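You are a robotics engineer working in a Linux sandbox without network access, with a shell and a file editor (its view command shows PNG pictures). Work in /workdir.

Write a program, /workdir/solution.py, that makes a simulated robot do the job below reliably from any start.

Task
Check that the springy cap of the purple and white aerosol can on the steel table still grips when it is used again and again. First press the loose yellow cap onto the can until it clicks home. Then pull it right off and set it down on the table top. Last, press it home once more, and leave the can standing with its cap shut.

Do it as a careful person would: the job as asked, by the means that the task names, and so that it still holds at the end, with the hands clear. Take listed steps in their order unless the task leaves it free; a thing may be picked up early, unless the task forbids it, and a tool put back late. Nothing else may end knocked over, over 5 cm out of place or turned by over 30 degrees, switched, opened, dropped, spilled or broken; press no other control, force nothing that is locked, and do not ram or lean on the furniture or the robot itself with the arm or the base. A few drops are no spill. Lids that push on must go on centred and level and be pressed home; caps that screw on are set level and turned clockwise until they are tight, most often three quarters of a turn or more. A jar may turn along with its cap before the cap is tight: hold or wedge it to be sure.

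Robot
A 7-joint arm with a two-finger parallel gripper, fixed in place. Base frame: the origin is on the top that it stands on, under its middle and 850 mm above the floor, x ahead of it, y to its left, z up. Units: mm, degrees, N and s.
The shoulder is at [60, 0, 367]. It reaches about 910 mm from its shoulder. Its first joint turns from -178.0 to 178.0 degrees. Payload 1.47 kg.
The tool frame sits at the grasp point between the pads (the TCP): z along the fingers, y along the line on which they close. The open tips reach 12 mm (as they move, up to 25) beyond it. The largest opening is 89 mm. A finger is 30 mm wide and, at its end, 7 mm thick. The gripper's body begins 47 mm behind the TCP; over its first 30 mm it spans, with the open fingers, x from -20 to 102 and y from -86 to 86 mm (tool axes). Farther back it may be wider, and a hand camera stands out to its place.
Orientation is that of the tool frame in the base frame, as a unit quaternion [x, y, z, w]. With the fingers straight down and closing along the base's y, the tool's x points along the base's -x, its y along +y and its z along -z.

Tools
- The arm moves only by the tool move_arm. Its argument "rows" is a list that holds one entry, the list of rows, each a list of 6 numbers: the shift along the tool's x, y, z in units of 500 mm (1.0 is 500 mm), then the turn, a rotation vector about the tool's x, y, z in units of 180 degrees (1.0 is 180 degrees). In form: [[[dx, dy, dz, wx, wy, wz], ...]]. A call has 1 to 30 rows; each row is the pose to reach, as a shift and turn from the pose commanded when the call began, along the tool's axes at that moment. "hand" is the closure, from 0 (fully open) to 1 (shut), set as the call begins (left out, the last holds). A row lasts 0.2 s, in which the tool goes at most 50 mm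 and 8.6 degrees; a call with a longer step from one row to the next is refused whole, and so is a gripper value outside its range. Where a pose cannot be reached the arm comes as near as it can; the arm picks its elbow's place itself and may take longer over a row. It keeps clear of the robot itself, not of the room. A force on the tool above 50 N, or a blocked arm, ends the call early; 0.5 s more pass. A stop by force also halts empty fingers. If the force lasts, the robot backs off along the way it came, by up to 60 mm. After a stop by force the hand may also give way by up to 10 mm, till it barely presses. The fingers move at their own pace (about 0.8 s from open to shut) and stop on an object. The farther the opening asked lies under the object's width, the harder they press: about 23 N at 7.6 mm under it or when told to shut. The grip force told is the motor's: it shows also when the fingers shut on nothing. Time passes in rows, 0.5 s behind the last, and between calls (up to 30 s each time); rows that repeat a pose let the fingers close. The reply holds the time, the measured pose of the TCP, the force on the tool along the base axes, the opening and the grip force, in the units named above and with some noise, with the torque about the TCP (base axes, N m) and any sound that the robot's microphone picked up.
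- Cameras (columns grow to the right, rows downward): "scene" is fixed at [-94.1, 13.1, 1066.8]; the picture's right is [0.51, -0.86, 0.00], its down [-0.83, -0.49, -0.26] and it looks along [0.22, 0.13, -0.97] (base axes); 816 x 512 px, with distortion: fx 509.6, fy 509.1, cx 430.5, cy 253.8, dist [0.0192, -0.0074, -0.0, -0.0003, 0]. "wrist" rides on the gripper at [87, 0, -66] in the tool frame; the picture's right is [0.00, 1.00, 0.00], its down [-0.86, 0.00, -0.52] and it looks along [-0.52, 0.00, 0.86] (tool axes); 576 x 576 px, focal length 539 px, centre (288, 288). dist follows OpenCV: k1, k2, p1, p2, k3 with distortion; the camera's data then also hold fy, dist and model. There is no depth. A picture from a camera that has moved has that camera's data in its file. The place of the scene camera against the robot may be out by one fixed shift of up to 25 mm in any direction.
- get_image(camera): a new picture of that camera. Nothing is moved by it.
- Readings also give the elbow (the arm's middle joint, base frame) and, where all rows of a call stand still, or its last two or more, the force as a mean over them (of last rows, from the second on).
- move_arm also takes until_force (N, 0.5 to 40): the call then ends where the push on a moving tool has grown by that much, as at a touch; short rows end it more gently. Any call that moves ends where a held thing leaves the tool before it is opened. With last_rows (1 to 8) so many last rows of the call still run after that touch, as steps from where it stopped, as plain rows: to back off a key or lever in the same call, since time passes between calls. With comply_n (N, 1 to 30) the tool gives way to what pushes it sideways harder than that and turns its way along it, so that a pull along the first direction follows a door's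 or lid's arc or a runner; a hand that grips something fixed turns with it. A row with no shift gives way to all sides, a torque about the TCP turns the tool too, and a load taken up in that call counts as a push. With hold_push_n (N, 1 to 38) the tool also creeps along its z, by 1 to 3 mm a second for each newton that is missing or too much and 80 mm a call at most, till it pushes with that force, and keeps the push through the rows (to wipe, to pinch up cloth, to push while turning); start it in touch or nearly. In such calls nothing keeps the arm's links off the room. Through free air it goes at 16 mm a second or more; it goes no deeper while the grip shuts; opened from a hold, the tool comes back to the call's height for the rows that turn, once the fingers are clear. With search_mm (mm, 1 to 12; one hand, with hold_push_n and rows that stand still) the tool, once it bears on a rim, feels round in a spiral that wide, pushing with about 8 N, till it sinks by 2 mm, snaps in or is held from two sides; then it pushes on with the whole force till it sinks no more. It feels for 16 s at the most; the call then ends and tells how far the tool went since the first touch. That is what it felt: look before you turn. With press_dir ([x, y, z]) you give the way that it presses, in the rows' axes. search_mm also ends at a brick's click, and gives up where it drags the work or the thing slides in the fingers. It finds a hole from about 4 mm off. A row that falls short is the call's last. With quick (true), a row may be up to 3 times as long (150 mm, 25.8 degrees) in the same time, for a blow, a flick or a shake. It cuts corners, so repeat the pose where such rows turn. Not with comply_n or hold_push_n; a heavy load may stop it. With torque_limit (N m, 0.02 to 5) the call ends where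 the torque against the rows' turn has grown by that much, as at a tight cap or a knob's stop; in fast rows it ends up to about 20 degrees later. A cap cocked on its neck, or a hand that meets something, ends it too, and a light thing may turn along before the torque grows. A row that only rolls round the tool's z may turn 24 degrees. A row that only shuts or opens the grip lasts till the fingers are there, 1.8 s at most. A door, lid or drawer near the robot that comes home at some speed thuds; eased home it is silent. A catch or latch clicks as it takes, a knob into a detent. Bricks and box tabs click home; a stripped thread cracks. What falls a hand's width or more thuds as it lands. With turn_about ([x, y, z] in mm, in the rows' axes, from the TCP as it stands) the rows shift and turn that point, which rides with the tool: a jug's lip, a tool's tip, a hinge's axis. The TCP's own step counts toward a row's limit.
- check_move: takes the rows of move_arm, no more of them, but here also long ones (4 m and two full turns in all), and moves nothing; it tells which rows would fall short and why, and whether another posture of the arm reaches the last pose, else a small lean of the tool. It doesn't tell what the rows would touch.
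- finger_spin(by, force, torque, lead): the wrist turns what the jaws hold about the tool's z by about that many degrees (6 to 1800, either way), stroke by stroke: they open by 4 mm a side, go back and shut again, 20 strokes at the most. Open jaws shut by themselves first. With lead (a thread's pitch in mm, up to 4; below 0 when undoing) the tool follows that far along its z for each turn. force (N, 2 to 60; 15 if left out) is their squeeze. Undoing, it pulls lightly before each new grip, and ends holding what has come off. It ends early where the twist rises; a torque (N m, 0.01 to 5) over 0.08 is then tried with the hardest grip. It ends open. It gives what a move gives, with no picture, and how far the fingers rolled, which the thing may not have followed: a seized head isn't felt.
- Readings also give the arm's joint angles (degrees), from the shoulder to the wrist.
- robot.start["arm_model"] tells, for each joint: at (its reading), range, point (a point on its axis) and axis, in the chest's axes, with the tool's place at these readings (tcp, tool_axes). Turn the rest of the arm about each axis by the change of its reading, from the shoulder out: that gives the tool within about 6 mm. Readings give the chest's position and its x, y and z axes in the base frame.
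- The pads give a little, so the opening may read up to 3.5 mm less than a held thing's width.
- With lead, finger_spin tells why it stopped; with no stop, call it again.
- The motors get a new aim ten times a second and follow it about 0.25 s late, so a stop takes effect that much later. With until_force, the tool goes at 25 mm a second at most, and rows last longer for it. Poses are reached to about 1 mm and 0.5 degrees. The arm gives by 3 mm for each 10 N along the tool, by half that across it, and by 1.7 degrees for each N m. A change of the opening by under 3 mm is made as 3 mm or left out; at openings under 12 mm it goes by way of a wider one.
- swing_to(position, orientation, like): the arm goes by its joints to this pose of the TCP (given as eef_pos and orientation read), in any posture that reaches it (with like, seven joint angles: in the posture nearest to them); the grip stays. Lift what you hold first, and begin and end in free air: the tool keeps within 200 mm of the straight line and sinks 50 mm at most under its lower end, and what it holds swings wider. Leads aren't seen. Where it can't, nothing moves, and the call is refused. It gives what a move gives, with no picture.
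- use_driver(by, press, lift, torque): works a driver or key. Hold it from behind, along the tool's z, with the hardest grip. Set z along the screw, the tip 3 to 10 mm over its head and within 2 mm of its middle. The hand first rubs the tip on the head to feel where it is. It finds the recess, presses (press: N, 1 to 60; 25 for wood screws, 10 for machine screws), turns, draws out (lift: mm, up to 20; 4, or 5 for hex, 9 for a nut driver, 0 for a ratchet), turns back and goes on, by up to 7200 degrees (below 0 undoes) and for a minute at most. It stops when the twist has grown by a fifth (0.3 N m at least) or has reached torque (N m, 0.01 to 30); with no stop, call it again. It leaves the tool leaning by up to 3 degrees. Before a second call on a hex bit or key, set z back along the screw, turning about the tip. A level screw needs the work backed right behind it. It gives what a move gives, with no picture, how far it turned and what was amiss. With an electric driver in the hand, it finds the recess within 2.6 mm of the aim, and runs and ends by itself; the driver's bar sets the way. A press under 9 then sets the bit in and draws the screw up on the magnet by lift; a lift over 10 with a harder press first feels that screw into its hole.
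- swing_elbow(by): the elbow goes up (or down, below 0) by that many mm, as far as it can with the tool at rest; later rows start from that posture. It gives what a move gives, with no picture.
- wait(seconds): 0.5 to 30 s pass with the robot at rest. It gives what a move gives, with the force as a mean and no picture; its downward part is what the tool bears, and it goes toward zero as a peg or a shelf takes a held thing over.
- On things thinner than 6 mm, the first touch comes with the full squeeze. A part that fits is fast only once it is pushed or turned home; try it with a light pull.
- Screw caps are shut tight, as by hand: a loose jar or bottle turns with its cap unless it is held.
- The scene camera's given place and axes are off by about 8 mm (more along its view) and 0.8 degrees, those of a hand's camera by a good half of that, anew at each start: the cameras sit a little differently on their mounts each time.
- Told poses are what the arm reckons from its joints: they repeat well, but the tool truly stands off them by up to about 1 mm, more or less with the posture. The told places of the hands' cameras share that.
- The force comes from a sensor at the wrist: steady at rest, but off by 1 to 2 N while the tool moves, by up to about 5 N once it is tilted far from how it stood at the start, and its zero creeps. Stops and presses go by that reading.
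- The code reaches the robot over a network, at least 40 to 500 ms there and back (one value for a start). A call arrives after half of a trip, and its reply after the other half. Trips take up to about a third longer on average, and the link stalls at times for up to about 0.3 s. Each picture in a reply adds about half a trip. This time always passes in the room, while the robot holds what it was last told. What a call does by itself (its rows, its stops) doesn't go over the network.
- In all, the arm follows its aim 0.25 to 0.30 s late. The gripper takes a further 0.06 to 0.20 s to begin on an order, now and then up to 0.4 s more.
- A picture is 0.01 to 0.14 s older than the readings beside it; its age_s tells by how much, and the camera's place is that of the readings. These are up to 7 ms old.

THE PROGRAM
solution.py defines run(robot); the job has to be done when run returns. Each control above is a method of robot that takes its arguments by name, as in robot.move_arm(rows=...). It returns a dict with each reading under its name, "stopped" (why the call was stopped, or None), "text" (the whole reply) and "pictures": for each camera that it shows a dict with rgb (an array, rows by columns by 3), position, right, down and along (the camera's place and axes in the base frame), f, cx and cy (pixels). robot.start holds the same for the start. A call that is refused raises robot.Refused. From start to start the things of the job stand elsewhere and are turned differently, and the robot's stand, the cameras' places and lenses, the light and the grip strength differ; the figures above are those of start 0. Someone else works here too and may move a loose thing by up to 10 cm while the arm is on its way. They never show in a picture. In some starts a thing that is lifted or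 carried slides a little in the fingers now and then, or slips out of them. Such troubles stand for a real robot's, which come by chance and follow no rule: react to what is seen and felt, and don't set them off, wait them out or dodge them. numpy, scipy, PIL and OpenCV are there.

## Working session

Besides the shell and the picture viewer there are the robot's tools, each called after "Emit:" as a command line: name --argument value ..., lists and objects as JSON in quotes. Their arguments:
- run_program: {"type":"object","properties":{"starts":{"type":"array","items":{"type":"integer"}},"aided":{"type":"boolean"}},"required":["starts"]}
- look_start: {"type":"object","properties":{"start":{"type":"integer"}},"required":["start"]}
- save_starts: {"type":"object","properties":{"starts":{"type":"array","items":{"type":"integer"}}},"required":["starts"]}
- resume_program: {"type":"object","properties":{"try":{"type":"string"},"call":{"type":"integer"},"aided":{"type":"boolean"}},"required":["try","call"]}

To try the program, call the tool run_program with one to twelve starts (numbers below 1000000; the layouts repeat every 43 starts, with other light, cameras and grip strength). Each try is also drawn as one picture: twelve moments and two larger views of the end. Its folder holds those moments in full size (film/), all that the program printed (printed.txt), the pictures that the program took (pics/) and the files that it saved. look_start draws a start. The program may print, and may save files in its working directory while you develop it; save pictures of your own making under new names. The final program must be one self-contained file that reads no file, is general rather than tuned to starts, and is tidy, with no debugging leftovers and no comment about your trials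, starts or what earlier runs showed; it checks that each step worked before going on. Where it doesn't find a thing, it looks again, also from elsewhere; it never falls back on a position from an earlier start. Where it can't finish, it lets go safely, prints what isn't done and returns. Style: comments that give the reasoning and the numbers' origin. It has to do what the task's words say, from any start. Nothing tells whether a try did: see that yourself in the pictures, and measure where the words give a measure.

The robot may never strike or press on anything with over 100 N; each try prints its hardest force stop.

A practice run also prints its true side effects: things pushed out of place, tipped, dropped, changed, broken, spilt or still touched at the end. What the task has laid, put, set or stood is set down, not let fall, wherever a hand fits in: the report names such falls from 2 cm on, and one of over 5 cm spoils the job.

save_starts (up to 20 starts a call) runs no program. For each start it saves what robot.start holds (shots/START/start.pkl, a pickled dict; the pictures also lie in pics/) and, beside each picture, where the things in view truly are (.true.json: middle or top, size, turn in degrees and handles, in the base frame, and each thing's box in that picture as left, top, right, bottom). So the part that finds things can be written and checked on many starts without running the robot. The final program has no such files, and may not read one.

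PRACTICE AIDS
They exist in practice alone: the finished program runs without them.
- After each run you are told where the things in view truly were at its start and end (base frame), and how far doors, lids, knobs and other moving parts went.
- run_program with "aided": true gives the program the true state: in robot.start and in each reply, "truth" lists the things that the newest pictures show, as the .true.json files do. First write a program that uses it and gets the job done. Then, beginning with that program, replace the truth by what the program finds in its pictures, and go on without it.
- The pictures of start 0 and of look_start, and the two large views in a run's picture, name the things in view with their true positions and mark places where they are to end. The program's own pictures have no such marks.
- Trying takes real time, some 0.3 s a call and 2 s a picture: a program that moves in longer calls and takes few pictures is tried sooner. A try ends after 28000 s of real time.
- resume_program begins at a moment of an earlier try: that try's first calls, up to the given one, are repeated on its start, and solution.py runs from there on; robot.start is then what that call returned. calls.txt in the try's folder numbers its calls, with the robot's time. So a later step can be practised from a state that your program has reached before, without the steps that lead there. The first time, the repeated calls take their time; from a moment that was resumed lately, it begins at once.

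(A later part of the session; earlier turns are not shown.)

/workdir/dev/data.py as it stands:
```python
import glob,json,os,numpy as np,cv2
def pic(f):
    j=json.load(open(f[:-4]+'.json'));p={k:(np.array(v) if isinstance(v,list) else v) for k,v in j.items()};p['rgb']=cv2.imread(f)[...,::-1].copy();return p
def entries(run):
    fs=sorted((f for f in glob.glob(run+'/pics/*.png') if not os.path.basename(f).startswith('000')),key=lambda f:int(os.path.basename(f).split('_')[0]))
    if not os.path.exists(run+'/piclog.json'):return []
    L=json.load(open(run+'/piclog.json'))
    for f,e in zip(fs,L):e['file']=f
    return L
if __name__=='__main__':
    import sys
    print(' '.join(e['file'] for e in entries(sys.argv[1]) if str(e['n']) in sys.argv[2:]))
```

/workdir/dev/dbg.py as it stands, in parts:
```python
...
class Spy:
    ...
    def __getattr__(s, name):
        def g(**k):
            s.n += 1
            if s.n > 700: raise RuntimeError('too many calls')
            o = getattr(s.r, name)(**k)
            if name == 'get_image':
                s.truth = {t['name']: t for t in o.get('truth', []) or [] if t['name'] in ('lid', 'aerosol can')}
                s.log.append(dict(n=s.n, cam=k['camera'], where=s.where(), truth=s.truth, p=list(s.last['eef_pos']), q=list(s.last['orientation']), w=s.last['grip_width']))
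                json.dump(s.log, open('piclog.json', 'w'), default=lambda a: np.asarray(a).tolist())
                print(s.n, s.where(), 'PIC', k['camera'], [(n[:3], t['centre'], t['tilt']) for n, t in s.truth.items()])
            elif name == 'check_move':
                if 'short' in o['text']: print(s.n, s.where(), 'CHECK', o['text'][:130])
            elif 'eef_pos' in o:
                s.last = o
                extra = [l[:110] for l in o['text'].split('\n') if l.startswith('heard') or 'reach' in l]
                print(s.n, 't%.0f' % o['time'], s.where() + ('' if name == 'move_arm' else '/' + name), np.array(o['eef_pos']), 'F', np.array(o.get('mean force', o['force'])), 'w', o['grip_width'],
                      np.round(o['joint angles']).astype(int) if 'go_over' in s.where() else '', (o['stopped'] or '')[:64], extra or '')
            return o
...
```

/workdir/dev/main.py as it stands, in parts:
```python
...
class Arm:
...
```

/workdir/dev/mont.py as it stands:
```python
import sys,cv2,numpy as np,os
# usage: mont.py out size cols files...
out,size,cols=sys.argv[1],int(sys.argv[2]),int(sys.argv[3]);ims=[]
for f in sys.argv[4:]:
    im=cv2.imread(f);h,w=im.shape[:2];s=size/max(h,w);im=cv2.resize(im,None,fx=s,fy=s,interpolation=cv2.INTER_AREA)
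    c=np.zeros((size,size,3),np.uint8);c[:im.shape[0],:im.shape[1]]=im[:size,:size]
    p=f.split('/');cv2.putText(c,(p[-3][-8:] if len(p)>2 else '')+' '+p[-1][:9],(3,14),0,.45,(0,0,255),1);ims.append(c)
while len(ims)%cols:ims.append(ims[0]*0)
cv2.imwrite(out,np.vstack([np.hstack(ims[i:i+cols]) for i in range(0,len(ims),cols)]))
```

View /workdir/runs/045_start18/film.png

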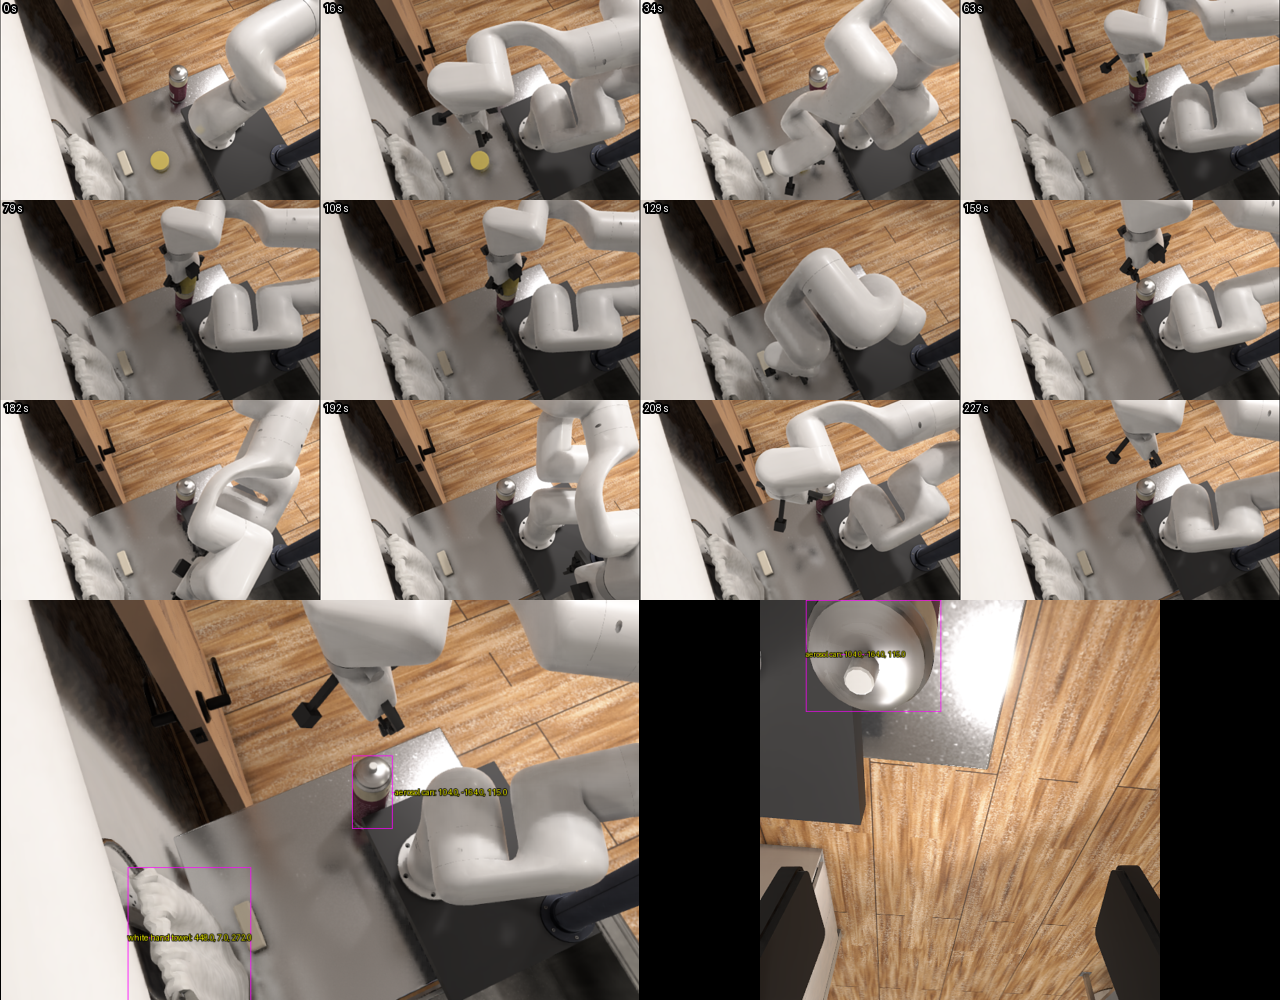

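```bash
cd /workdir; cut -c1-230 runs/045_start27/printed.txt | sed -n 1,185p
```

```text
1 find/look PIC scene [('aer', [393.0, 232.0, 115.0], 0), ('lid', [163.0, 233.0, 30.0], 0)]
3 t3 find/go_over [117.6 207.3 340. ] F [ 0.8 -0.5 -0.8] w 88.8 [ 64 -57  18 156   3  79 -91]  
4 find/look PIC wrist [('aer', [393.0, 232.0, 115.0], 0), ('lid', [163.0, 233.0, 30.0], 0)]
     can [393.8 234.6   6.9] [-0.2  0.5] sup [1.  1.  0.8 0.6 1.  0.9 0.6 1. ]
     cap [164.4 236.8   2.3] [-0.  0.] sup [0.  0.1 1.  1. ]
5 t5 press_cap/pick_cap/grip [117.8 207.3 340. ] F [ 0.7 -0.4 -0.7] w 88.8   
7 t9 press_cap/pick_cap/go_over/go_over [164.7 236.8 339.9] F [ 0.1 -0.5  1.3] w 88.8 [ 24 -40  34 142  17  86 -20]  
8 t10 press_cap/pick_cap [164.1 236.8 270.4] F [ 0.2 -0.4  1.1] w 88.8   
9 t16 press_cap/pick_cap [164.5 237.8 139.9] F [ 0.  -0.5  1.6] w 88.8   
10 press_cap/pick_cap/look PIC wrist [('aer', [393.0, 232.0, 115.0], 0), ('lid', [163.0, 233.0, 30.0], 0)]
     can None
     cap [168.  234.    5.3] [0.3 0. ] sup [0. 1. 1. 1.]
11 t18 press_cap/pick_cap [168.3 234.2  99.4] F [-0.1 -0.2  1.3] w 88.8   
12 t21 press_cap/pick_cap [168.2 234.1  33.6] F [ 0.1 -0.4  1.5] w 88.8   
13 t23 press_cap/pick_cap/grip [168.1 234.2  33.8] F [ 0.  -0.3  2.3] w 57.1   
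14 t25 press_cap/pick_cap [168.  233.7  79.4] F [-0.1 -0.5  1. ] w 56.8   
15 t27 press_cap/pick_cap/rise [168.5 233.5 340.4] F [ 0.2 -0.3  1. ] w 56.8   
17 t33 press_cap/go_over/go_over [263.6 143.1 339.5] F [ 0.3 -0.3 -1.1] w 37.0 [  59  -62  -16  161  -21   70 -148] stopped in row 24: the held thing left the tool; the commanded p ['heard: thud']
18 press_cap/go_over/go_over/reaches CHECK would fall short: row 11, 12, 13, 14, 15 (row 11: the arm would meet the robot's body; short by 2.0 mm and 152.0 degrees; another 
20 t39 press_cap/go_over/go_over [259.9 141.  340.1] F [ 0.5 -0.1 -1.1] w 0.0 [  54  -60  -10  160  -18   71 -130]  
21 t41 press_cap/go_over/go_over [394.5 234.4 340. ] F [ 0.4 -0.2 -0.9] w 0.0 [  63  -22  -24  138  -18   53 -146]  
22 press_cap/line_up/look PIC wrist [('aer', [393.0, 232.0, 115.0], 0), ('lid', [209.0, 117.0, 30.0], 180)]
     held False
23 t44 press_cap/grip [394.2 234.2 339.9] F [ 0.4 -0.3 -1. ] w 88.8   
24 press_cap/find/look PIC scene [('aer', [393.0, 232.0, 115.0], 0), ('lid', [209.0, 117.0, 30.0], 180)]
26 t50 press_cap/find/go_over [ 99.  211.9 340. ] F [ 0.8 -0.5 -0.6] w 88.8 [ 65 -58  20 156   5  80 -94]  
27 press_cap/find/look PIC wrist [('aer', [393.0, 232.0, 115.0], 0), ('lid', [209.0, 117.0, 30.0], 180)]
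     can [393.9 234.6   6.6] [-0.1  0.4] sup [1.  0.9 0.8 0.6 1.  0.9 0.6 0.9]
     cap [207.9 120.6   8.2] [0. 0.] sup [0.1 1.  1.  0.9]
28 t52 press_cap/pick_cap/grip [ 99.3 211.8 340. ] F [ 0.7 -0.5 -0.6] w 88.8   
30 t57 press_cap/pick_cap/go_over/go_over [207.9 120.1 340.8] F [-0.5 -0.4  1.5] w 88.8 [  8 -53  21 151  15  92  -6]  
31 t58 press_cap/pick_cap [207.3 119.9 270.3] F [-0.7 -0.2  1.4] w 88.8   
32 t64 press_cap/pick_cap [207.6 121.3 139.6] F [-0.6 -0.4  1.7] w 88.8   
33 press_cap/pick_cap/look PIC wrist [('aer', [393.0, 232.0, 115.0], 0), ('lid', [209.0, 117.0, 30.0], 180)]
     can None
     cap [213.  113.4   5.6] [ 0.2 -0.2] sup [0.  0.7 1.  0.9]
34 t65 press_cap/pick_cap [212.8 113.3  99.6] F [-0.3 -0.6  1.4] w 88.8   
35 t69 press_cap/pick_cap [214.4 113.4  33.4] F [-0.3 -0.3  1.5] w 88.8   
36 t71 press_cap/pick_cap/grip [214.5 113.4  33.9] F [-0.5 -0.3  2.5] w 57.8   
37 t73 press_cap/pick_cap [212.1 113.   79.7] F [-0.5 -0.4  1.1] w 57.8   
38 t75 press_cap/pick_cap/rise [211.8 113.3 339.6] F [-0.6 -0.4  1.2] w 57.8   
40 t80 press_cap/go_over/go_over [262.3 142.5 340. ] F [ 0.1  0.1 -1. ] w 57.8 [ -6 -66  25 159  33  79 122]  
41 t83 press_cap/go_over/go_over [393.9 234.9 340.7] F [ 0.1 -0.3 -1.3] w 57.8 [-19 -32  48 138  30  56 156]  
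42 press_cap/line_up/look PIC wrist [('aer', [393.0, 232.0, 115.0], 0), ('lid', [397.0, 237.0, 337.0], 180)]
     held [390.3 238.5 311.6] [-0.2  0.9] sup [0.9 0.4 0.  0.7]
43 t84 press_cap/line_up [393.7 234.8 283.9] F [ 0.4 -0.2 -1. ] w 57.8   
44 press_cap/line_up/look PIC wrist [('aer', [393.0, 232.0, 115.0], 0), ('lid', [396.0, 236.0, 280.0], 180)]
     held [389.9 238.2 254.7] [-0.4  0.7] sup [1.  0.3 0.  0.7]
     can [389.  234.1   5.1] [-0.5 -0.1] sup [0.  0.9 0.8 0.5 1.  0.8 0.6 0.9]
     diff [ 2.6  4.3 49.6]
45 t86 press_cap/line_up [393.  231.1 259.3] F [-1.5 -1.6 12.5] w 57.8   
46 press_cap/line_up/look PIC wrist [('aer', [393.0, 232.0, 115.0], 0), ('lid', [396.0, 233.0, 260.0], 177)]
     held [387.7 233.9 235.2] [2.  2.2] sup [1.  0.2 0.  0.6]
     can [389.5 234.2   6. ] [-0.7 -0.1] sup [0.1 0.9 0.8 0.5 1.  0.8 0.6 0.8]
     diff [ 0.7  0.1 29.2]
47 t88 press_cap/line_up [393.7 232.2 252.9] F [-2.3 -2.2 20.4] w 57.8   
48 press_cap/line_up/look PIC wrist [('aer', [393.0, 232.0, 115.0], 0), ('lid', [396.0, 234.0, 260.0], 178)]
     held [388.5 234.9 234.8] [0.9 2. ] sup [0.9 0.4 0.  0.6]
     can [389.3 234.1   5.8] [-0.6 -0.1] sup [0.1 0.8 0.8 0.4 1.  0.8 0.6 0.8]
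     diff [ 1.4  1.  29. ]
49 t90 press_cap/line_up [395.4 233.5 250.4] F [-3.7 -3.2 35.5] w 57.8   
50 press_cap/line_up/look PIC wrist [('aer', [393.0, 232.0, 115.0], 0), ('lid', [398.0, 236.0, 259.0], 177)]
     held [391.4 237.4 233.7] [0.8 1.7] sup [0.9 0.3 0.  0.6]
     can [389.6 234.3   6.1] [-0.7 -0.1] sup [0.  0.8 0.8 0.5 1.  0.9 0.6 0.8]
     diff [ 4.3  3.3 27.6]
51 t92 press_cap/line_up [395.  233.3 250. ] F [ 0.2  0.2 48.4] w 57.8   
52 press_cap/line_up/look PIC wrist [('aer', [393.0, 232.0, 115.0], 0), ('lid', [397.0, 235.0, 259.0], 178)]
     held [391.4 237.6 233.2] [0.1 1.1] sup [0.9 0.1 0.  0.6]
     can [389.  234.    5.9] [-0.7 -0.1] sup [0.  0.9 0.8 0.4 1.  0.8 0.2 0.8]
     diff [ 4.8  4.  27.3]
53 t94 press_cap/line_up [393.3 232.2 249.6] F [-1.  -0.6  2.6] w 58.7  stopped in row 3: the force on the tool passed its limit at 61 N 
54 press_cap/line_up/look PIC wrist [('aer', [395.0, 233.0, 116.0], 1), ('lid', [397.0, 235.0, 261.0], 177)]
     held [393.4 238.3 233.2] [-2.5  1.2] sup [0.7 0.4 0.  0.5]
     can [390.4 234.5   6.4] [-0.   0.3] sup [0.  0.8 0.8 0.4 1.  0.9 0.7 0.9]
     diff [ 3.2  2.9 26.9]
55 t95 press_cap/line_up [392.1 231.  249.1] F [-2.9 -1.  17.2] w 58.7   
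56 press_cap/line_up/look PIC wrist [('aer', [394.0, 233.0, 115.0], 1), ('lid', [395.0, 234.0, 260.0], 177)]
     held [392.1 237.3 232.6] [-2.9  0.9] sup [0.8 0.5 0.  0.5]
     can [389.7 234.5   6. ] [-0.3 -0.1] sup [0.  0.9 0.8 0.5 1.  0.9 0.7 0.9]
     diff [ 3.5  3.2 26.7]
57 t97 press_cap/line_up [390.5 230.2 248.3] F [-4.5  0.7 30.6] w 58.7   
58 press_cap/line_up/look PIC wrist [('aer', [393.0, 232.0, 115.0], 0), ('lid', [394.0, 233.0, 260.0], 176)]
     held [390.7 236.7 232.2] [-3.4  0.5] sup [0.8 0.4 0.  0.5]
     can [388.8 233.9   4.2] [-0.5 -0.1] sup [0.  0.8 0.9 0.6 1.  0.9 0.6 0.9]
     diff [ 3.7  3.2 28. ]
59 t99 press_cap/line_up [390.5 230.  248.2] F [-3.6  0.6 46.2] w 58.7   
60 t100 press_cap/set_down_cap/go_over/go_over/rise [384.5 223.8 311.9] F [ 0.2  0.  -1.4] w 58.7 [-15 -35  46 146  35  49 153]  
62 t106 press_cap/set_down_cap/go_over/go_over [199.4 150.4 340.5] F [-0.7 -0.3  0.8] w 58.7 [ 34 -53   1 155  11  84  58]  
63 t108 press_cap/set_down_cap/go_over/go_over [167.3 234.9 339.7] F [-0.4 -0.2  1. ] w 58.7 [ 50 -36   7 146  12  80  37]  
64 press_cap/set_down_cap/look PIC wrist [('aer', [393.0, 232.0, 115.0], 0), ('lid', [162.0, 233.0, 350.0], 177)]
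     held [164.2 227.3 322.3] [-0.4 -2.2] sup [0.8 0.  0.  0.5]
65 t112 press_cap/set_down_cap [168.5 233.4 117.2] F [-0.6 -0.4  1.2] w 58.7   
66 t116 press_cap/set_down_cap [168.8 234.3  24.1] F [-0.4 -0.6  2.3] w 58.7  stopped in row 21: the force on the tool changed by as much as w 
67 t118 press_cap/set_down_cap/grip [168.8 234.4  24.1] F [-0.7 -0.2  1.5] w 88.8   
68 t120 press_cap/set_down_cap [167.9 234.5 140.4] F [-0.6 -0.3  1.3] w 88.8   
69 press_cap/set_down_cap/look PIC wrist [('aer', [393.0, 232.0, 115.0], 0), ('lid', [164.0, 234.0, 30.0], 180)]
     can None
     cap [168.5 229.3   5.5] [ 0.3 -0.2] sup [0.  1.  0.9 1. ]
70 t122 press_cap/pick_cap/grip [167.8 234.6 140. ] F [-0.7 -0.4  1.3] w 88.8   
71 t124 press_cap/pick_cap/go_over/go_over/rise [167.5 235.3 339.7] F [-0.7 -0.5  1.3] w 88.8 [ 49 -37   8 146  12  80  36]  
73 t125 press_cap/pick_cap/go_over/go_over [169.2 229.3 340.1] F [-0.5 -0.3  1.4] w 88.8 [ 48 -37   7 146  12  81  36]  
74 t126 press_cap/pick_cap [167.9 229.7 270.3] F [-0.6 -0.5  1.3] w 88.8   
75 t132 press_cap/pick_cap [168.4 229.8 140.1] F [-0.6 -0.2  1.1] w 88.8   
76 press_cap/pick_cap/look PIC wrist [('aer', [393.0, 232.0, 115.0], 0), ('lid', [164.0, 234.0, 30.0], 180)]
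     can None
     cap [168.5 229.    5.8] [ 0.3 -0.2] sup [0.  1.  0.9 1. ]
77 t133 press_cap/pick_cap [168.9 229.3  99.9] F [-0.6 -0.1  1.4] w 88.8   
78 t136 press_cap/pick_cap [168.8 228.6  32.9] F [-0.4 -0.5  1.5] w 88.8   
79 t139 press_cap/pick_cap/grip [168.6 228.6  33.7] F [-0.4 -0.2  1.9] w 56.8   
80 t140 press_cap/pick_cap [168.9 229.3  79.1] F [-0.9 -0.3  1.1] w 56.8   
81 t142 press_cap/pick_cap/rise [166.6 228.6 340.4] F [-0.7 -0.2  1.3] w 56.8   
83 t148 press_cap/go_over/go_over [260.1 142.2 339.3] F [-0.4 -0.2 -0.6] w 56.8 [  6 -61  17 160  25  74 124]  
84 t150 press_cap/go_over/go_over [389.5 235.  341.1] F [ 0.4 -0.1 -1.1] w 56.8 [-16 -32  46 138  29  56 157]  
85 press_cap/line_up/look PIC wrist [('aer', [393.0, 232.0, 115.0], 0), ('lid', [392.0, 237.0, 337.0], 180)]
     held [384.4 237.4 313.6] [-0.4  1.5] sup [1.  0.6 0.  0.7]
86 t152 press_cap/line_up [389.3 233.9 281.7] F [ 0.3 -0.4 -1.2] w 56.8   
87 press_cap/line_up/look PIC wrist [('aer', [393.0, 232.0, 115.0], 0), ('lid', [392.0, 236.0, 278.0], 180)]
     held [384.3 236.3 254.8] [-0.1  1.6] sup [1.  0.6 0.  0.8]
     can [389.2 233.9   5.9] [-0.5 -0. ] sup [0.  0.9 0.8 0.6 1.  0.8 0.3 0.8]
     diff [-3.3  2.5 48.9]
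88 t154 press_cap/line_up [395.  232.9 260.3] F [-1.4 -1.5 15.2] w 56.8   
89 press_cap/line_up/look PIC wrist [('aer', [393.0, 232.0, 115.0], 0), ('lid', [399.0, 235.0, 260.0], 175)]
     held [388.5 234.6 235.9] [3.7 4.3] sup [1.  0.4 0.  0.6]
     can [389.7 234.2   5.7] [-0.8 -0.1] sup [0.  0.8 0.8 0.5 1.  0.8 0.6 0.8]
     diff [ 1.5  0.9 30.3]
90 t156 press_cap/line_up [395.7 233.6 253.1] F [-2.6 -2.3 24. ] w 57.1   
91 press_cap/line_up/look PIC wrist [('aer', [394.0, 232.0, 115.0], 0), ('lid', [399.0, 236.0, 259.0], 176)]
     held [389.7 235.7 235. ] [2.8 3.3] sup [0.8 0.4 0.  0.6]
     can [389.3 233.9   5.9] [-0.7 -0.1] sup [0.  0.9 0.8 0.5 1.  0.8 0.3 0.8]
     diff [ 2.8  2.1 29.1]
92 t158 press_cap/line_up [395.8 233.7 249.7] F [-0.3 -2.6 36.1] w 57.8   
93 press_cap/line_up/look PIC wrist [('aer', [393.0, 232.0, 115.0], 0), ('lid', [401.0, 237.0, 259.0], 175)]
     held [393.5 239.4 233.7] [1.8 1.1] sup [0.6 0.3 0.  0.5]
     can [389.2 234.1   4.5] [-0.6 -0.1] sup [0.  0.8 0.9 0.5 1.  0.9 0.6 0.9]
     diff [ 6.4  5.6 29.1]
94 t160 press_cap/line_up [393.6 232.2 248.6] F [ 2.3  1.9 49.9] w 57.1   
95 press_cap/line_up/look PIC wrist [('aer', [393.0, 232.0, 115.0], 0), ('lid', [399.0, 236.0, 259.0], 178)]
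     held [393.1 238.8 233.2] [-0.3  0.4] sup [0.6 0.4 0.  0.5]
     can [389.2 234.1   4.6] [-0.7 -0.2] sup [0.  0.8 0.9 0.5 1.  0.8 0.7 0.9]
     diff [ 6.4  5.3 28.6]
96 t162 press_cap/line_up [389.3 227.6 246.5] F [-1.3  0.   2.1] w 60.4  stopped in row 3: the force on the tool passed its limit at 66 N 
97 press_cap/line_up/look PIC wrist [('aer', [395.0, 233.0, 116.0], 1), ('lid', [398.0, 234.0, 261.0], 174)]
     held [401.7 244.8 226.9] [-1.  -2.7] sup [0.9 0.4 0.  0.2]
     can [390.2 234.7   6.3] [-0.2 -0.1] sup [0.1 0.9 0.8 0.4 0.9 0.9 0.7 0.9]
     diff [12.3 10.4 20.6]
98 t164 press_cap/line_up [377.9 217.3 247. ] F [0.8 0.5 2. ] w 60.4   
99 press_cap/line_up/look PIC wrist [('aer', [389.0, 228.0, 116.0], 3), ('lid', [387.0, 224.0, 262.0], 174)]
     held [390.5 234.5 227.5] [-1.1 -2.7] sup [0.8 0.4 0.  0.2]
     can [381.4 230.8   6.2] [ 0.1 -1.2] sup [0.  0.9 0.8 0.  1.  0.8 0.1 0.4]
     diff [ 8.7  7.8 21.4]
100 t166 press_cap/line_up [370.  210.5 247. ] F [0.7 0.6 8.3] w 60.4   
101 press_cap/line_up/look PIC wrist [('aer', [386.0, 225.0, 117.0], 5), ('lid', [379.0, 217.0, 262.0], 174)]
     held [382.9 228.2 227.6] [-1.4 -2.9] sup [0.8 0.4 0.  0.2]
     can None
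102 press_cap/find/look PIC scene [('aer', [386.0, 225.0, 117.0], 5), ('lid', [379.0, 217.0, 262.0], 174)]
103 t168 press_cap/find/go_over/rise [368.6 209.  335.1] F [ 0.1 -0.4 -1.6] w 60.4 [-11 -40  40 147  33  54 153]  
104 press_cap/find/go_over/reaches CHECK would fall short: row 11 (row 11: the arm would meet the robot's body; short by 4.0 mm and 186.0 degrees; another posture of the a
105 t173 press_cap/find/go_over/pass_mast [231.2  92.7 340.2] F [-1.  -0.4  0.3] w 60.4 [ 29 -52  -8 154   3  86  48]  
106 t178 press_cap/find/go_over/pass_mast [176.   41.1 694.6] F [-0.6 -0.2  1. ] w 60.1 [ 43 -28  -9  71  -2 148  14]  
107 t181 press_cap/find/go_over/pass_mast/swing_to [  81.8 -123.4  694.8] F [-0.5  0.  -0.5] w 57.1 [-77 -26  -1  71   0 148   2]  
108 t182 press_cap/find/go_over/pass_mast [  82.4 -127.   605.3] F [-0.9 -0.1 -0.4] w 57.1 [-60 -42  -8 100  -3 132  13]  ["out of reach, approached as far as the arm can: row 3 (row 3: the arm would meet the robot's body; short b
109 press_cap/find/go_over/reaches CHECK would fall short: row 1, 2, 3, 4, 5, 6, 7, 8, 9, 10, 11, 12, 13, 14, 15, 16 (row 1: the arm would meet the robot's body; short by 
110 press_cap/find/look PIC scene [('aer', [393.0, 232.0, 115.0], 0), ('lid', [80.0, -113.0, 618.0], 177)]
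111 t184 press_cap/find/go_over/pass_mast [  82.3 -127.1  605.6] F [-0.8  0.  -0.5] w 57.1 [-60 -42  -8 100  -3 132  13]  ["out of reach, approached as far as the arm can: row 1 (row 1: the arm would meet the robot's body; short b
112 press_cap/find/go_over/reaches CHECK would fall short: row 1, 2, 3, 4, 5, 6, 7, 8, 9, 10, 11, 12, 13, 14, 15, 16, 17 (row 1: the arm would meet the robot's body; short
113 t184 press_cap/find/go_over/pass_mast [  82.3 -127.   605.5] F [-0.8  0.  -0.5] w 57.1 [-60 -42  -8 100  -3 132  13]  ["out of reach, approached as far as the arm can: row 1 (row 1: the arm would meet the robot's body; short b
114 press_cap/find/go_over/reaches CHECK would fall short: row 1, 2, 3, 4, 5, 6, 7, 8, 9, 10, 11, 12, 13, 14, 15, 16, 17 (row 1: the arm would meet the robot's body; short
115 press_cap/find/look PIC scene [('aer', [393.0, 232.0, 115.0], 0), ('lid', [80.0, -113.0, 618.0], 177)]
116 t186 press_cap/find/go_over/pass_mast [  82.3 -127.   605.5] F [-0.8 -0.1 -0.3] w 57.1 [-60 -42  -8 100  -3 132  13]  ["out of reach, approached as far as the arm can: row 1 (row 1: the arm would meet the robot's body; short b
117 press_cap/find/go_over/reaches CHECK would fall short: row 1, 2, 3, 4, 5, 6, 7, 8, 9, 10, 11, 12, 13, 14, 15, 16 (row 1: the arm would meet the robot's body; short by 
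118 t187 press_cap/find/go_over/pass_mast [  82.3 -127.   605.5] F [-0.8  0.  -0.4] w 57.1 [-60 -42  -8 100  -3 132  13]  ["out of reach, approached as far as the arm can: row 1 (row 1: the arm would meet the robot's body; short b
119 press_cap/find/go_over/reaches CHECK would fall short: row 1, 2, 3, 4, 5, 6, 7, 8, 9, 10, 11, 12, 13, 14, 15, 16 (row 1: the arm would meet the robot's body; short by 
120 press_cap/find/look PIC scene [('aer', [393.0, 232.0, 115.0], 0), ('lid', [80.0, -113.0, 618.0], 177)]
121 t188 press_cap/find/go_over/pass_mast [  82.3 -127.   605.5] F [-0.8  0.2 -0.3] w 57.1 [-60 -42  -8 100  -3 132  13]  ["out of reach, approached as far as the arm can: row 1 (row 1: the arm would meet the robot's body; short b
122 press_cap/find/go_over/reaches CHECK would fall short: row 1, 2, 3, 4, 5, 6, 7, 8, 9, 10, 11 (row 1: the arm would meet the robot's body; short by 270.0 mm and 0.0 deg
123 t189 press_cap/find/go_over/pass_mast [  82.3 -127.   605.5] F [-0.7 -0.2 -0.5] w 57.1 [-60 -42  -8 100  -3 132  13]  ["out of reach, approached as far as the arm can: row 1 (row 1: the arm would meet the robot's body; short b
124 press_cap/find/go_over/reaches CHECK would fall short: row 1, 2, 3, 4, 5, 6, 7, 8, 9, 10, 11 (row 1: the arm would meet the robot's body; short by 270.0 mm and 0.0 deg
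125 press_cap/find/look PIC scene [('aer', [393.0, 232.0, 115.0], 0), ('lid', [80.0, -113.0, 618.0], 177)]
126 t190 press_cap/find/go_over/pass_mast [  82.3 -127.   605.5] F [-0.7  0.  -0.4] w 57.1 [-60 -42  -8 100  -3 132  13]  ["out of reach, approached as far as the arm can: row 1 (row 1: the arm would meet the robot's body; short b
127 press_cap/find/go_over/reaches CHECK would fall short: row 1, 2, 3, 4, 5, 6, 7, 8, 9, 10, 11, 12, 13, 14 (row 1: the arm would meet the robot's body; short by 270.0 mm
128 t191 press_cap/find/go_over/pass_mast [  82.3 -127.   605.5] F [-0.8  0.  -0.4] w 57.1 [-60 -42  -8 100  -3 132  13]  ["out of reach, approached as far as the arm can: row 1 (row 1: the arm would meet the robot's body; short b
129 press_cap/find/go_over/reaches CHECK would fall short: row 1, 2, 3, 4, 5, 6, 7, 8, 9, 10, 11, 12, 13, 14 (row 1: the arm would meet the robot's body; short by 270.0 mm
130 press_cap/find/look PIC scene [('aer', [393.0, 232.0, 115.0], 0), ('lid', [80.0, -113.0, 618.0], 177)]
131 t192 press_cap/find/go_over/pass_mast [  82.3 -127.   605.5] F [-0.7 -0.1 -0.4] w 57.1 [-60 -42  -8 100  -3 132  13]  ["out of reach, approached as far as the arm can: row 1 (row 1: the arm would meet the robot's body; short b
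132 press_cap/find/go_over/reaches CHECK would fall short: row 1, 2, 3, 4, 5, 6, 7, 8, 9, 10, 11, 12 (row 1: the arm would meet the robot's body; short by 270.0 mm and 0.0
```

View /workdir/runs/045_start27/film.png

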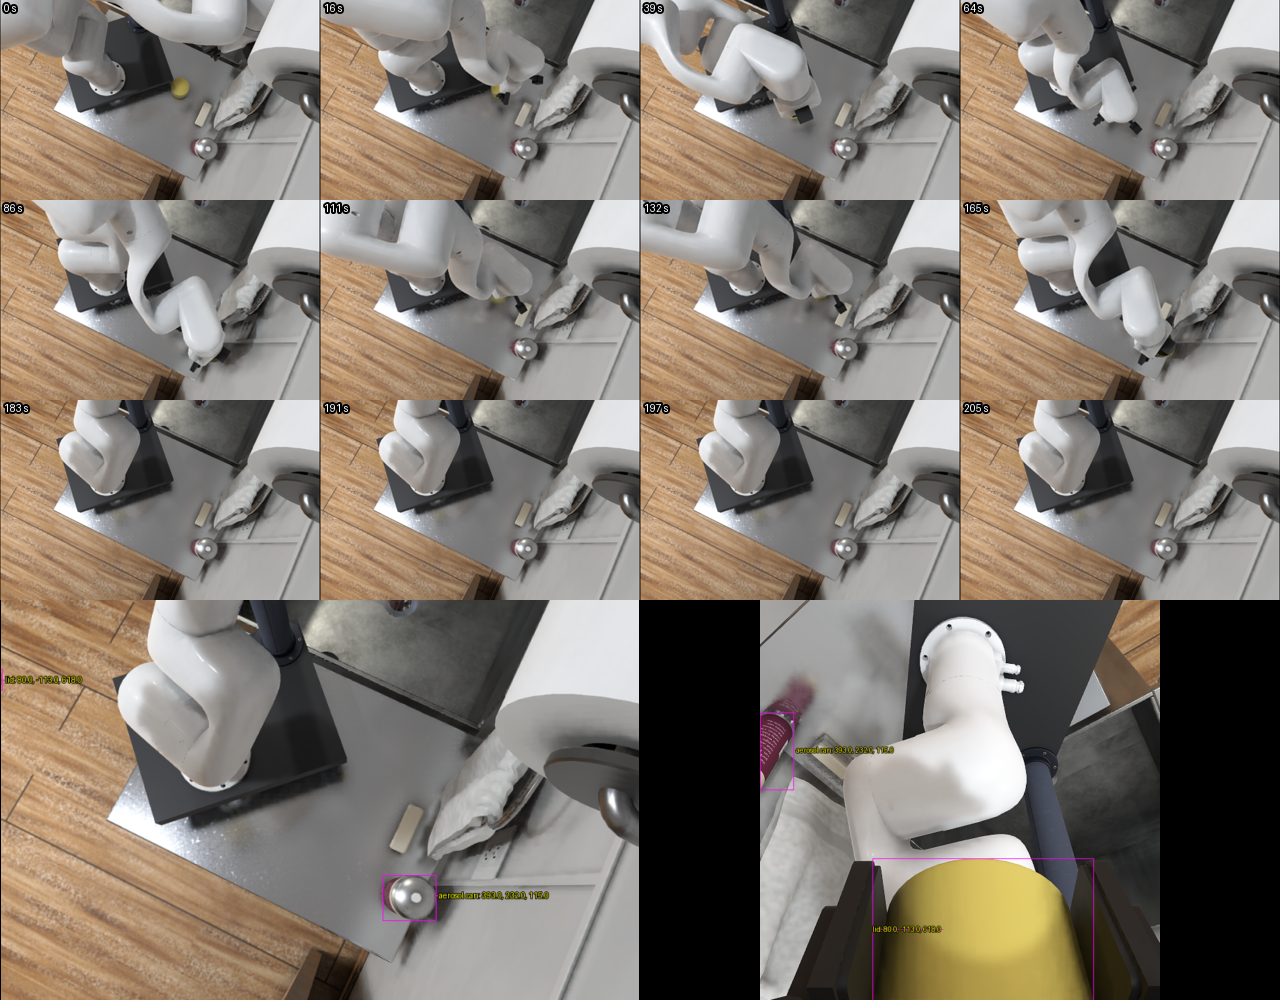

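```bash
cd /workdir; cut -c1-200 runs/039_start3/printed.txt | grep -n "" | sed -n '/^[0-9]*:8[0-9] /,/^[0-9]*:112 /p' | cut -d: -f2- | head -60; cd dev; python mont.py m.jpg 400 4 $(python data.py ../runs/045_start27 4 10 27 33 42 69) $(python data.py ../runs/039_start3 90 95 102 110) $(python data.py ../runs/045_start42 84 95)
```

```text
80 look PIC wrist [('aer', [175.0, 127.0, 115.0], 0), ('lid', [160.0, 127.0, 289.0], 1)]
81 t150 set_down_cap/go_over/travel/rise [161.8 127.1 340.1] F [ 0.2 -0.1 -0.7] w 64.3 [ 40 -56   8 155   5  93  -5]  
82 t152 set_down_cap/go_over/travel [114.8 272.4 339.9] F [ 0.2 -0.3 -0.4] w 64.3 [ 51 -31  23 139  10  82 -11]  
83 set_down_cap/look PIC wrist [('aer', [175.0, 127.0, 115.0], 0), ('lid', [114.0, 271.0, 334.0], 2)]
84 t154 set_down_cap [115.  271.6 271. ] F [ 0.3 -0.1 -0.3] w 64.3   
85 t162 set_down_cap [115.2 271.6  66.1] F [ 0.  -0.2 -0.6] w 30.7  stopped in row 6: the held thing left the tool; th 
86 t165 grip [115.2 271.5  65.9] F [ 0.3  0.1 -0.4] w 89.0   
87 find/look PIC scene [('aer', [175.0, 127.0, 115.0], 0), ('lid', [117.0, 327.0, 33.0], 89)]
88 t168 find/travel/rise [115.1 271.2 340.3] F [ 0.7 -0.1 -0.2] w 89.0 [ 48 -32  26 140  11  82 -13]  
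89 t173 find/travel [223.7 140.4 340. ] F [ 0.3  0.  -0.5] w 89.0 [  6 -56  16 155  24  86  61]  
90 find/look PIC wrist [('aer', [175.0, 127.0, 115.0], 0), ('lid', [120.0, 327.0, 33.0], 90)]
91 t175 press_cap/pick_cap/grip [223.6 140.4 340.1] F [ 0.3 -0.1 -0.6] w 89.0   
92 t179 press_cap/pick_cap/go_over/travel [138.8 309.7 340.4] F [ 0.3  0.1 -0.5] w 89.0 [ 29 -29  34 136  24  80  31]  
93 t180 press_cap/pick_cap [138.8 309.2 271.1] F [ 0.3  0.1 -0.8] w 89.0   
94 t186 press_cap/pick_cap [139.6 309.3 139.4] F [ 0.4 -0.1 -0.6] w 89.0   
95 press_cap/pick_cap/look PIC wrist [('lid', [120.0, 327.0, 33.0], 90)]
96 t188 press_cap/pick_cap/grip [139.6 309.2 139.4] F [ 0.4 -0.1 -0.6] w 89.0   
97 t190 press_cap/pick_cap/go_over/travel/rise [138.8 309.1 340.3] F [ 0.6  0.1 -0.5] w 89.0 [ 29 -29  34 136  24  80  31]  
98 t196 press_cap/pick_cap/go_over/travel [102.7 206.8 339.5] F [ 0.6  0.2 -0.5] w 89.0 [ 79 -54   9 156  -4  81 -77]  
99 t199 press_cap/pick_cap/go_over/travel [128.3 335.6 339.4] F [ 0.5  0.2 -0.7] w 89.0 [  92  -32   -7  146  -15   60 -120]  
100 t200 press_cap/pick_cap [129.2 335.9 270.5] F [ 0.6  0.1 -0.7] w 89.0   
101 t206 press_cap/pick_cap [128.2 335.5 140.2] F [ 0.5  0.3 -0.7] w 89.0   
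102 press_cap/pick_cap/look PIC wrist [('lid', [120.0, 327.0, 33.0], 90)]
103 t208 press_cap/pick_cap [118.4 318.4 100.1] F [ 0.4  0.4 -0.3] w 89.0   
104 t211 press_cap/pick_cap [117.7 318.   33.2] F [ 0.7  0.1 -0.6] w 89.0   
105 t213 press_cap/pick_cap/grip [118.  317.6  34.2] F [-0.1  0.5  1.2] w 56.0   
106 t215 press_cap/pick_cap [118.2 316.6  78.7] F [ 0.5  0.2 -0.9] w 56.0   
107 t218 press_cap/pick_cap/rise [119.2 317.8 340.1] F [ 0.4  0.2 -1. ] w 56.0   
108 t223 press_cap/go_over/travel [167.2 144.  339.5] F [ 0.3  0.  -0.7] w 56.0 [ 44 -52   9 153   4  90 -17]  
109 t226 press_cap/go_over/travel [183.4 135.2 340.1] F [ 0.4 -0.2 -0.7] w 56.0 [ 36 -50   9 152   6  90  -5]  
110 press_cap/line_up/look PIC wrist [('aer', [175.0, 127.0, 115.0], 0), ('lid', [164.0, 134.0, 340.0], 93)]
111 t228 press_cap/line_up [183.2 136.1 262.8] F [-0.6 -0.9  4. ] w 56.3   
112 press_cap/line_up/look PIC wrist [('aer', [175.0, 127.0, 115.0], 0), ('lid', [164.0, 134.0, 263.0], 93)]
```

View /workdir/dev/m.jpg

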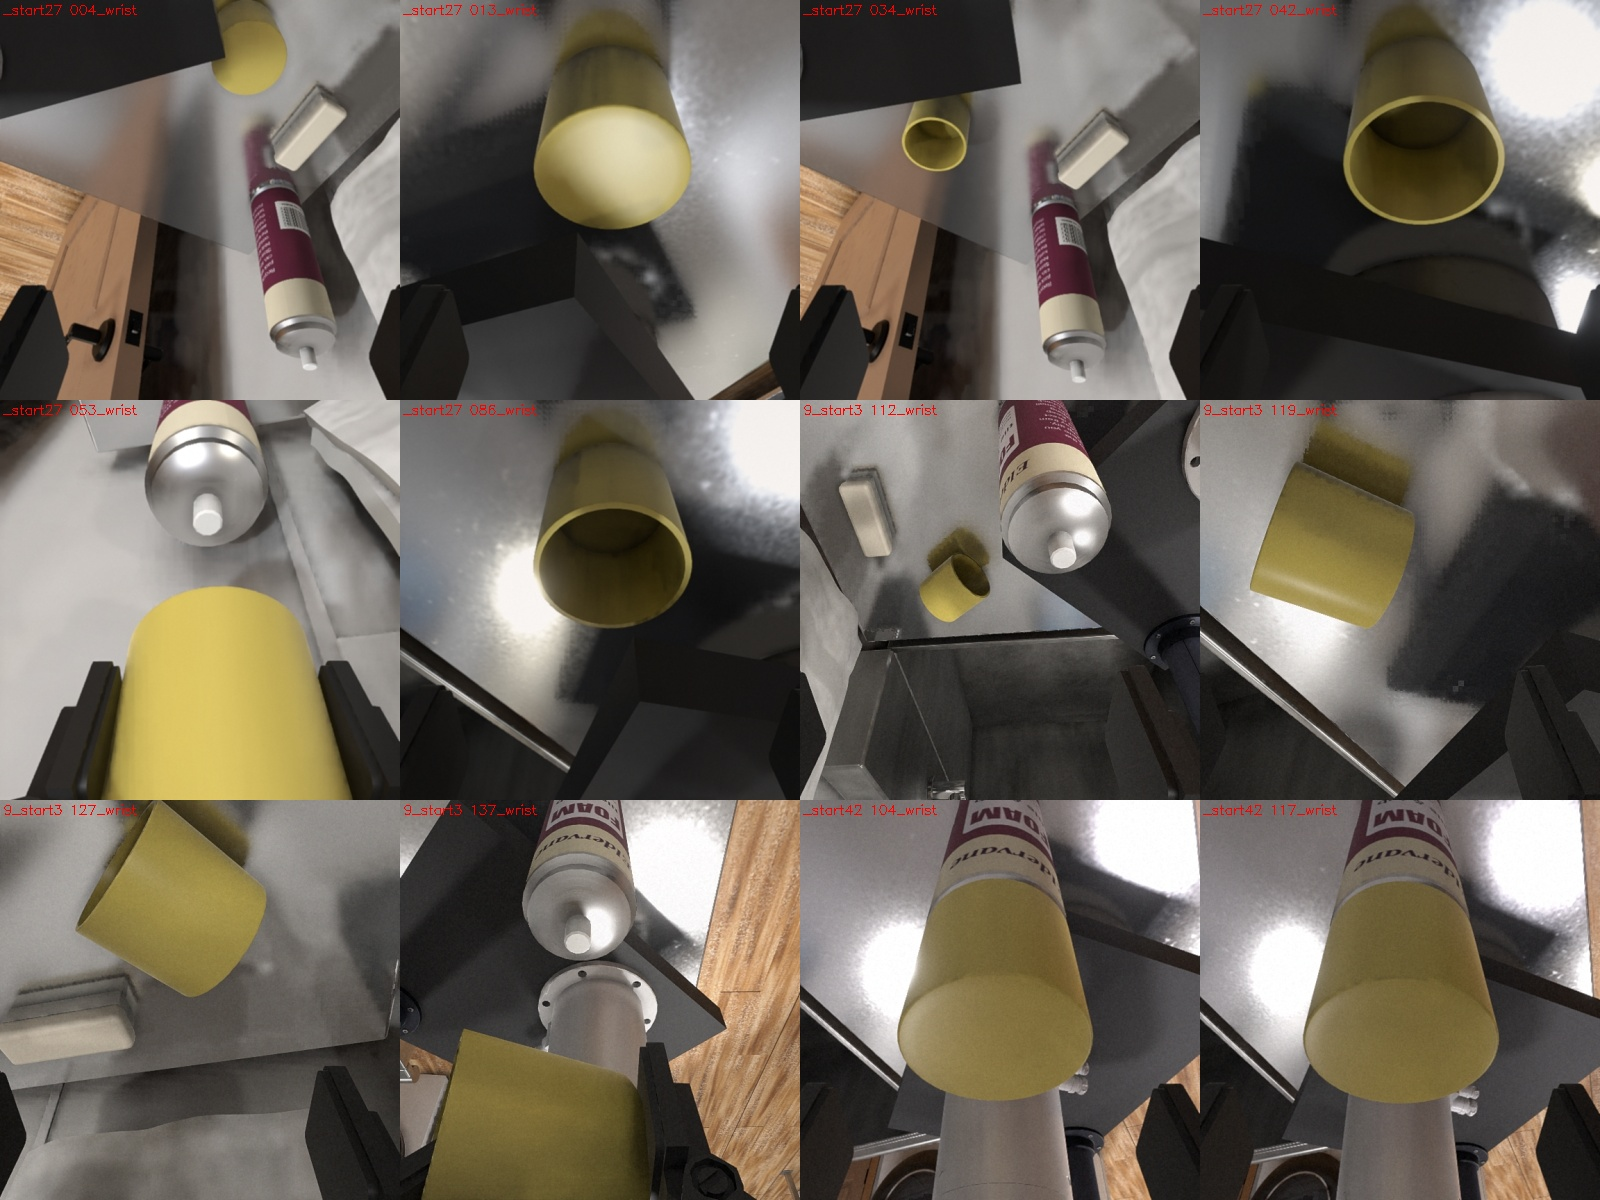

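```bash
cd /workdir; cp dev/main.py dev/main_v2.py; cat > dev/e5.py <<'E'

def _grip(self, shut):
    self.shut = shut
    self.state = self.listen(self.robot.move_arm(rows=[[[0] * 6] * 5], hand=0.31 * float(shut)))
Arm.grip = _grip
_listen = Arm.listen
def listen(self, reply):
    if 'left the tool' in (reply.get('stopped') or ''):
        self.robot.wait(seconds=3); self.robot.get_image(camera='scene'); self.robot.get_image(camera='wrist')
        raise SystemExit
    return _listen(self, reply)
Arm.listen = listen
_r = run
def run(robot):
    try: _r(robot)
    except SystemExit: print('dropped')
E
sed -i "s/'w', o\['grip_width'\],/'w', o['grip_width'], 'g', o['grasp_force'],/" dev/dbg.py; cat dev/main.py dev/dbg.py dev/e5.py > solution.py
```

```text
(no output)
```

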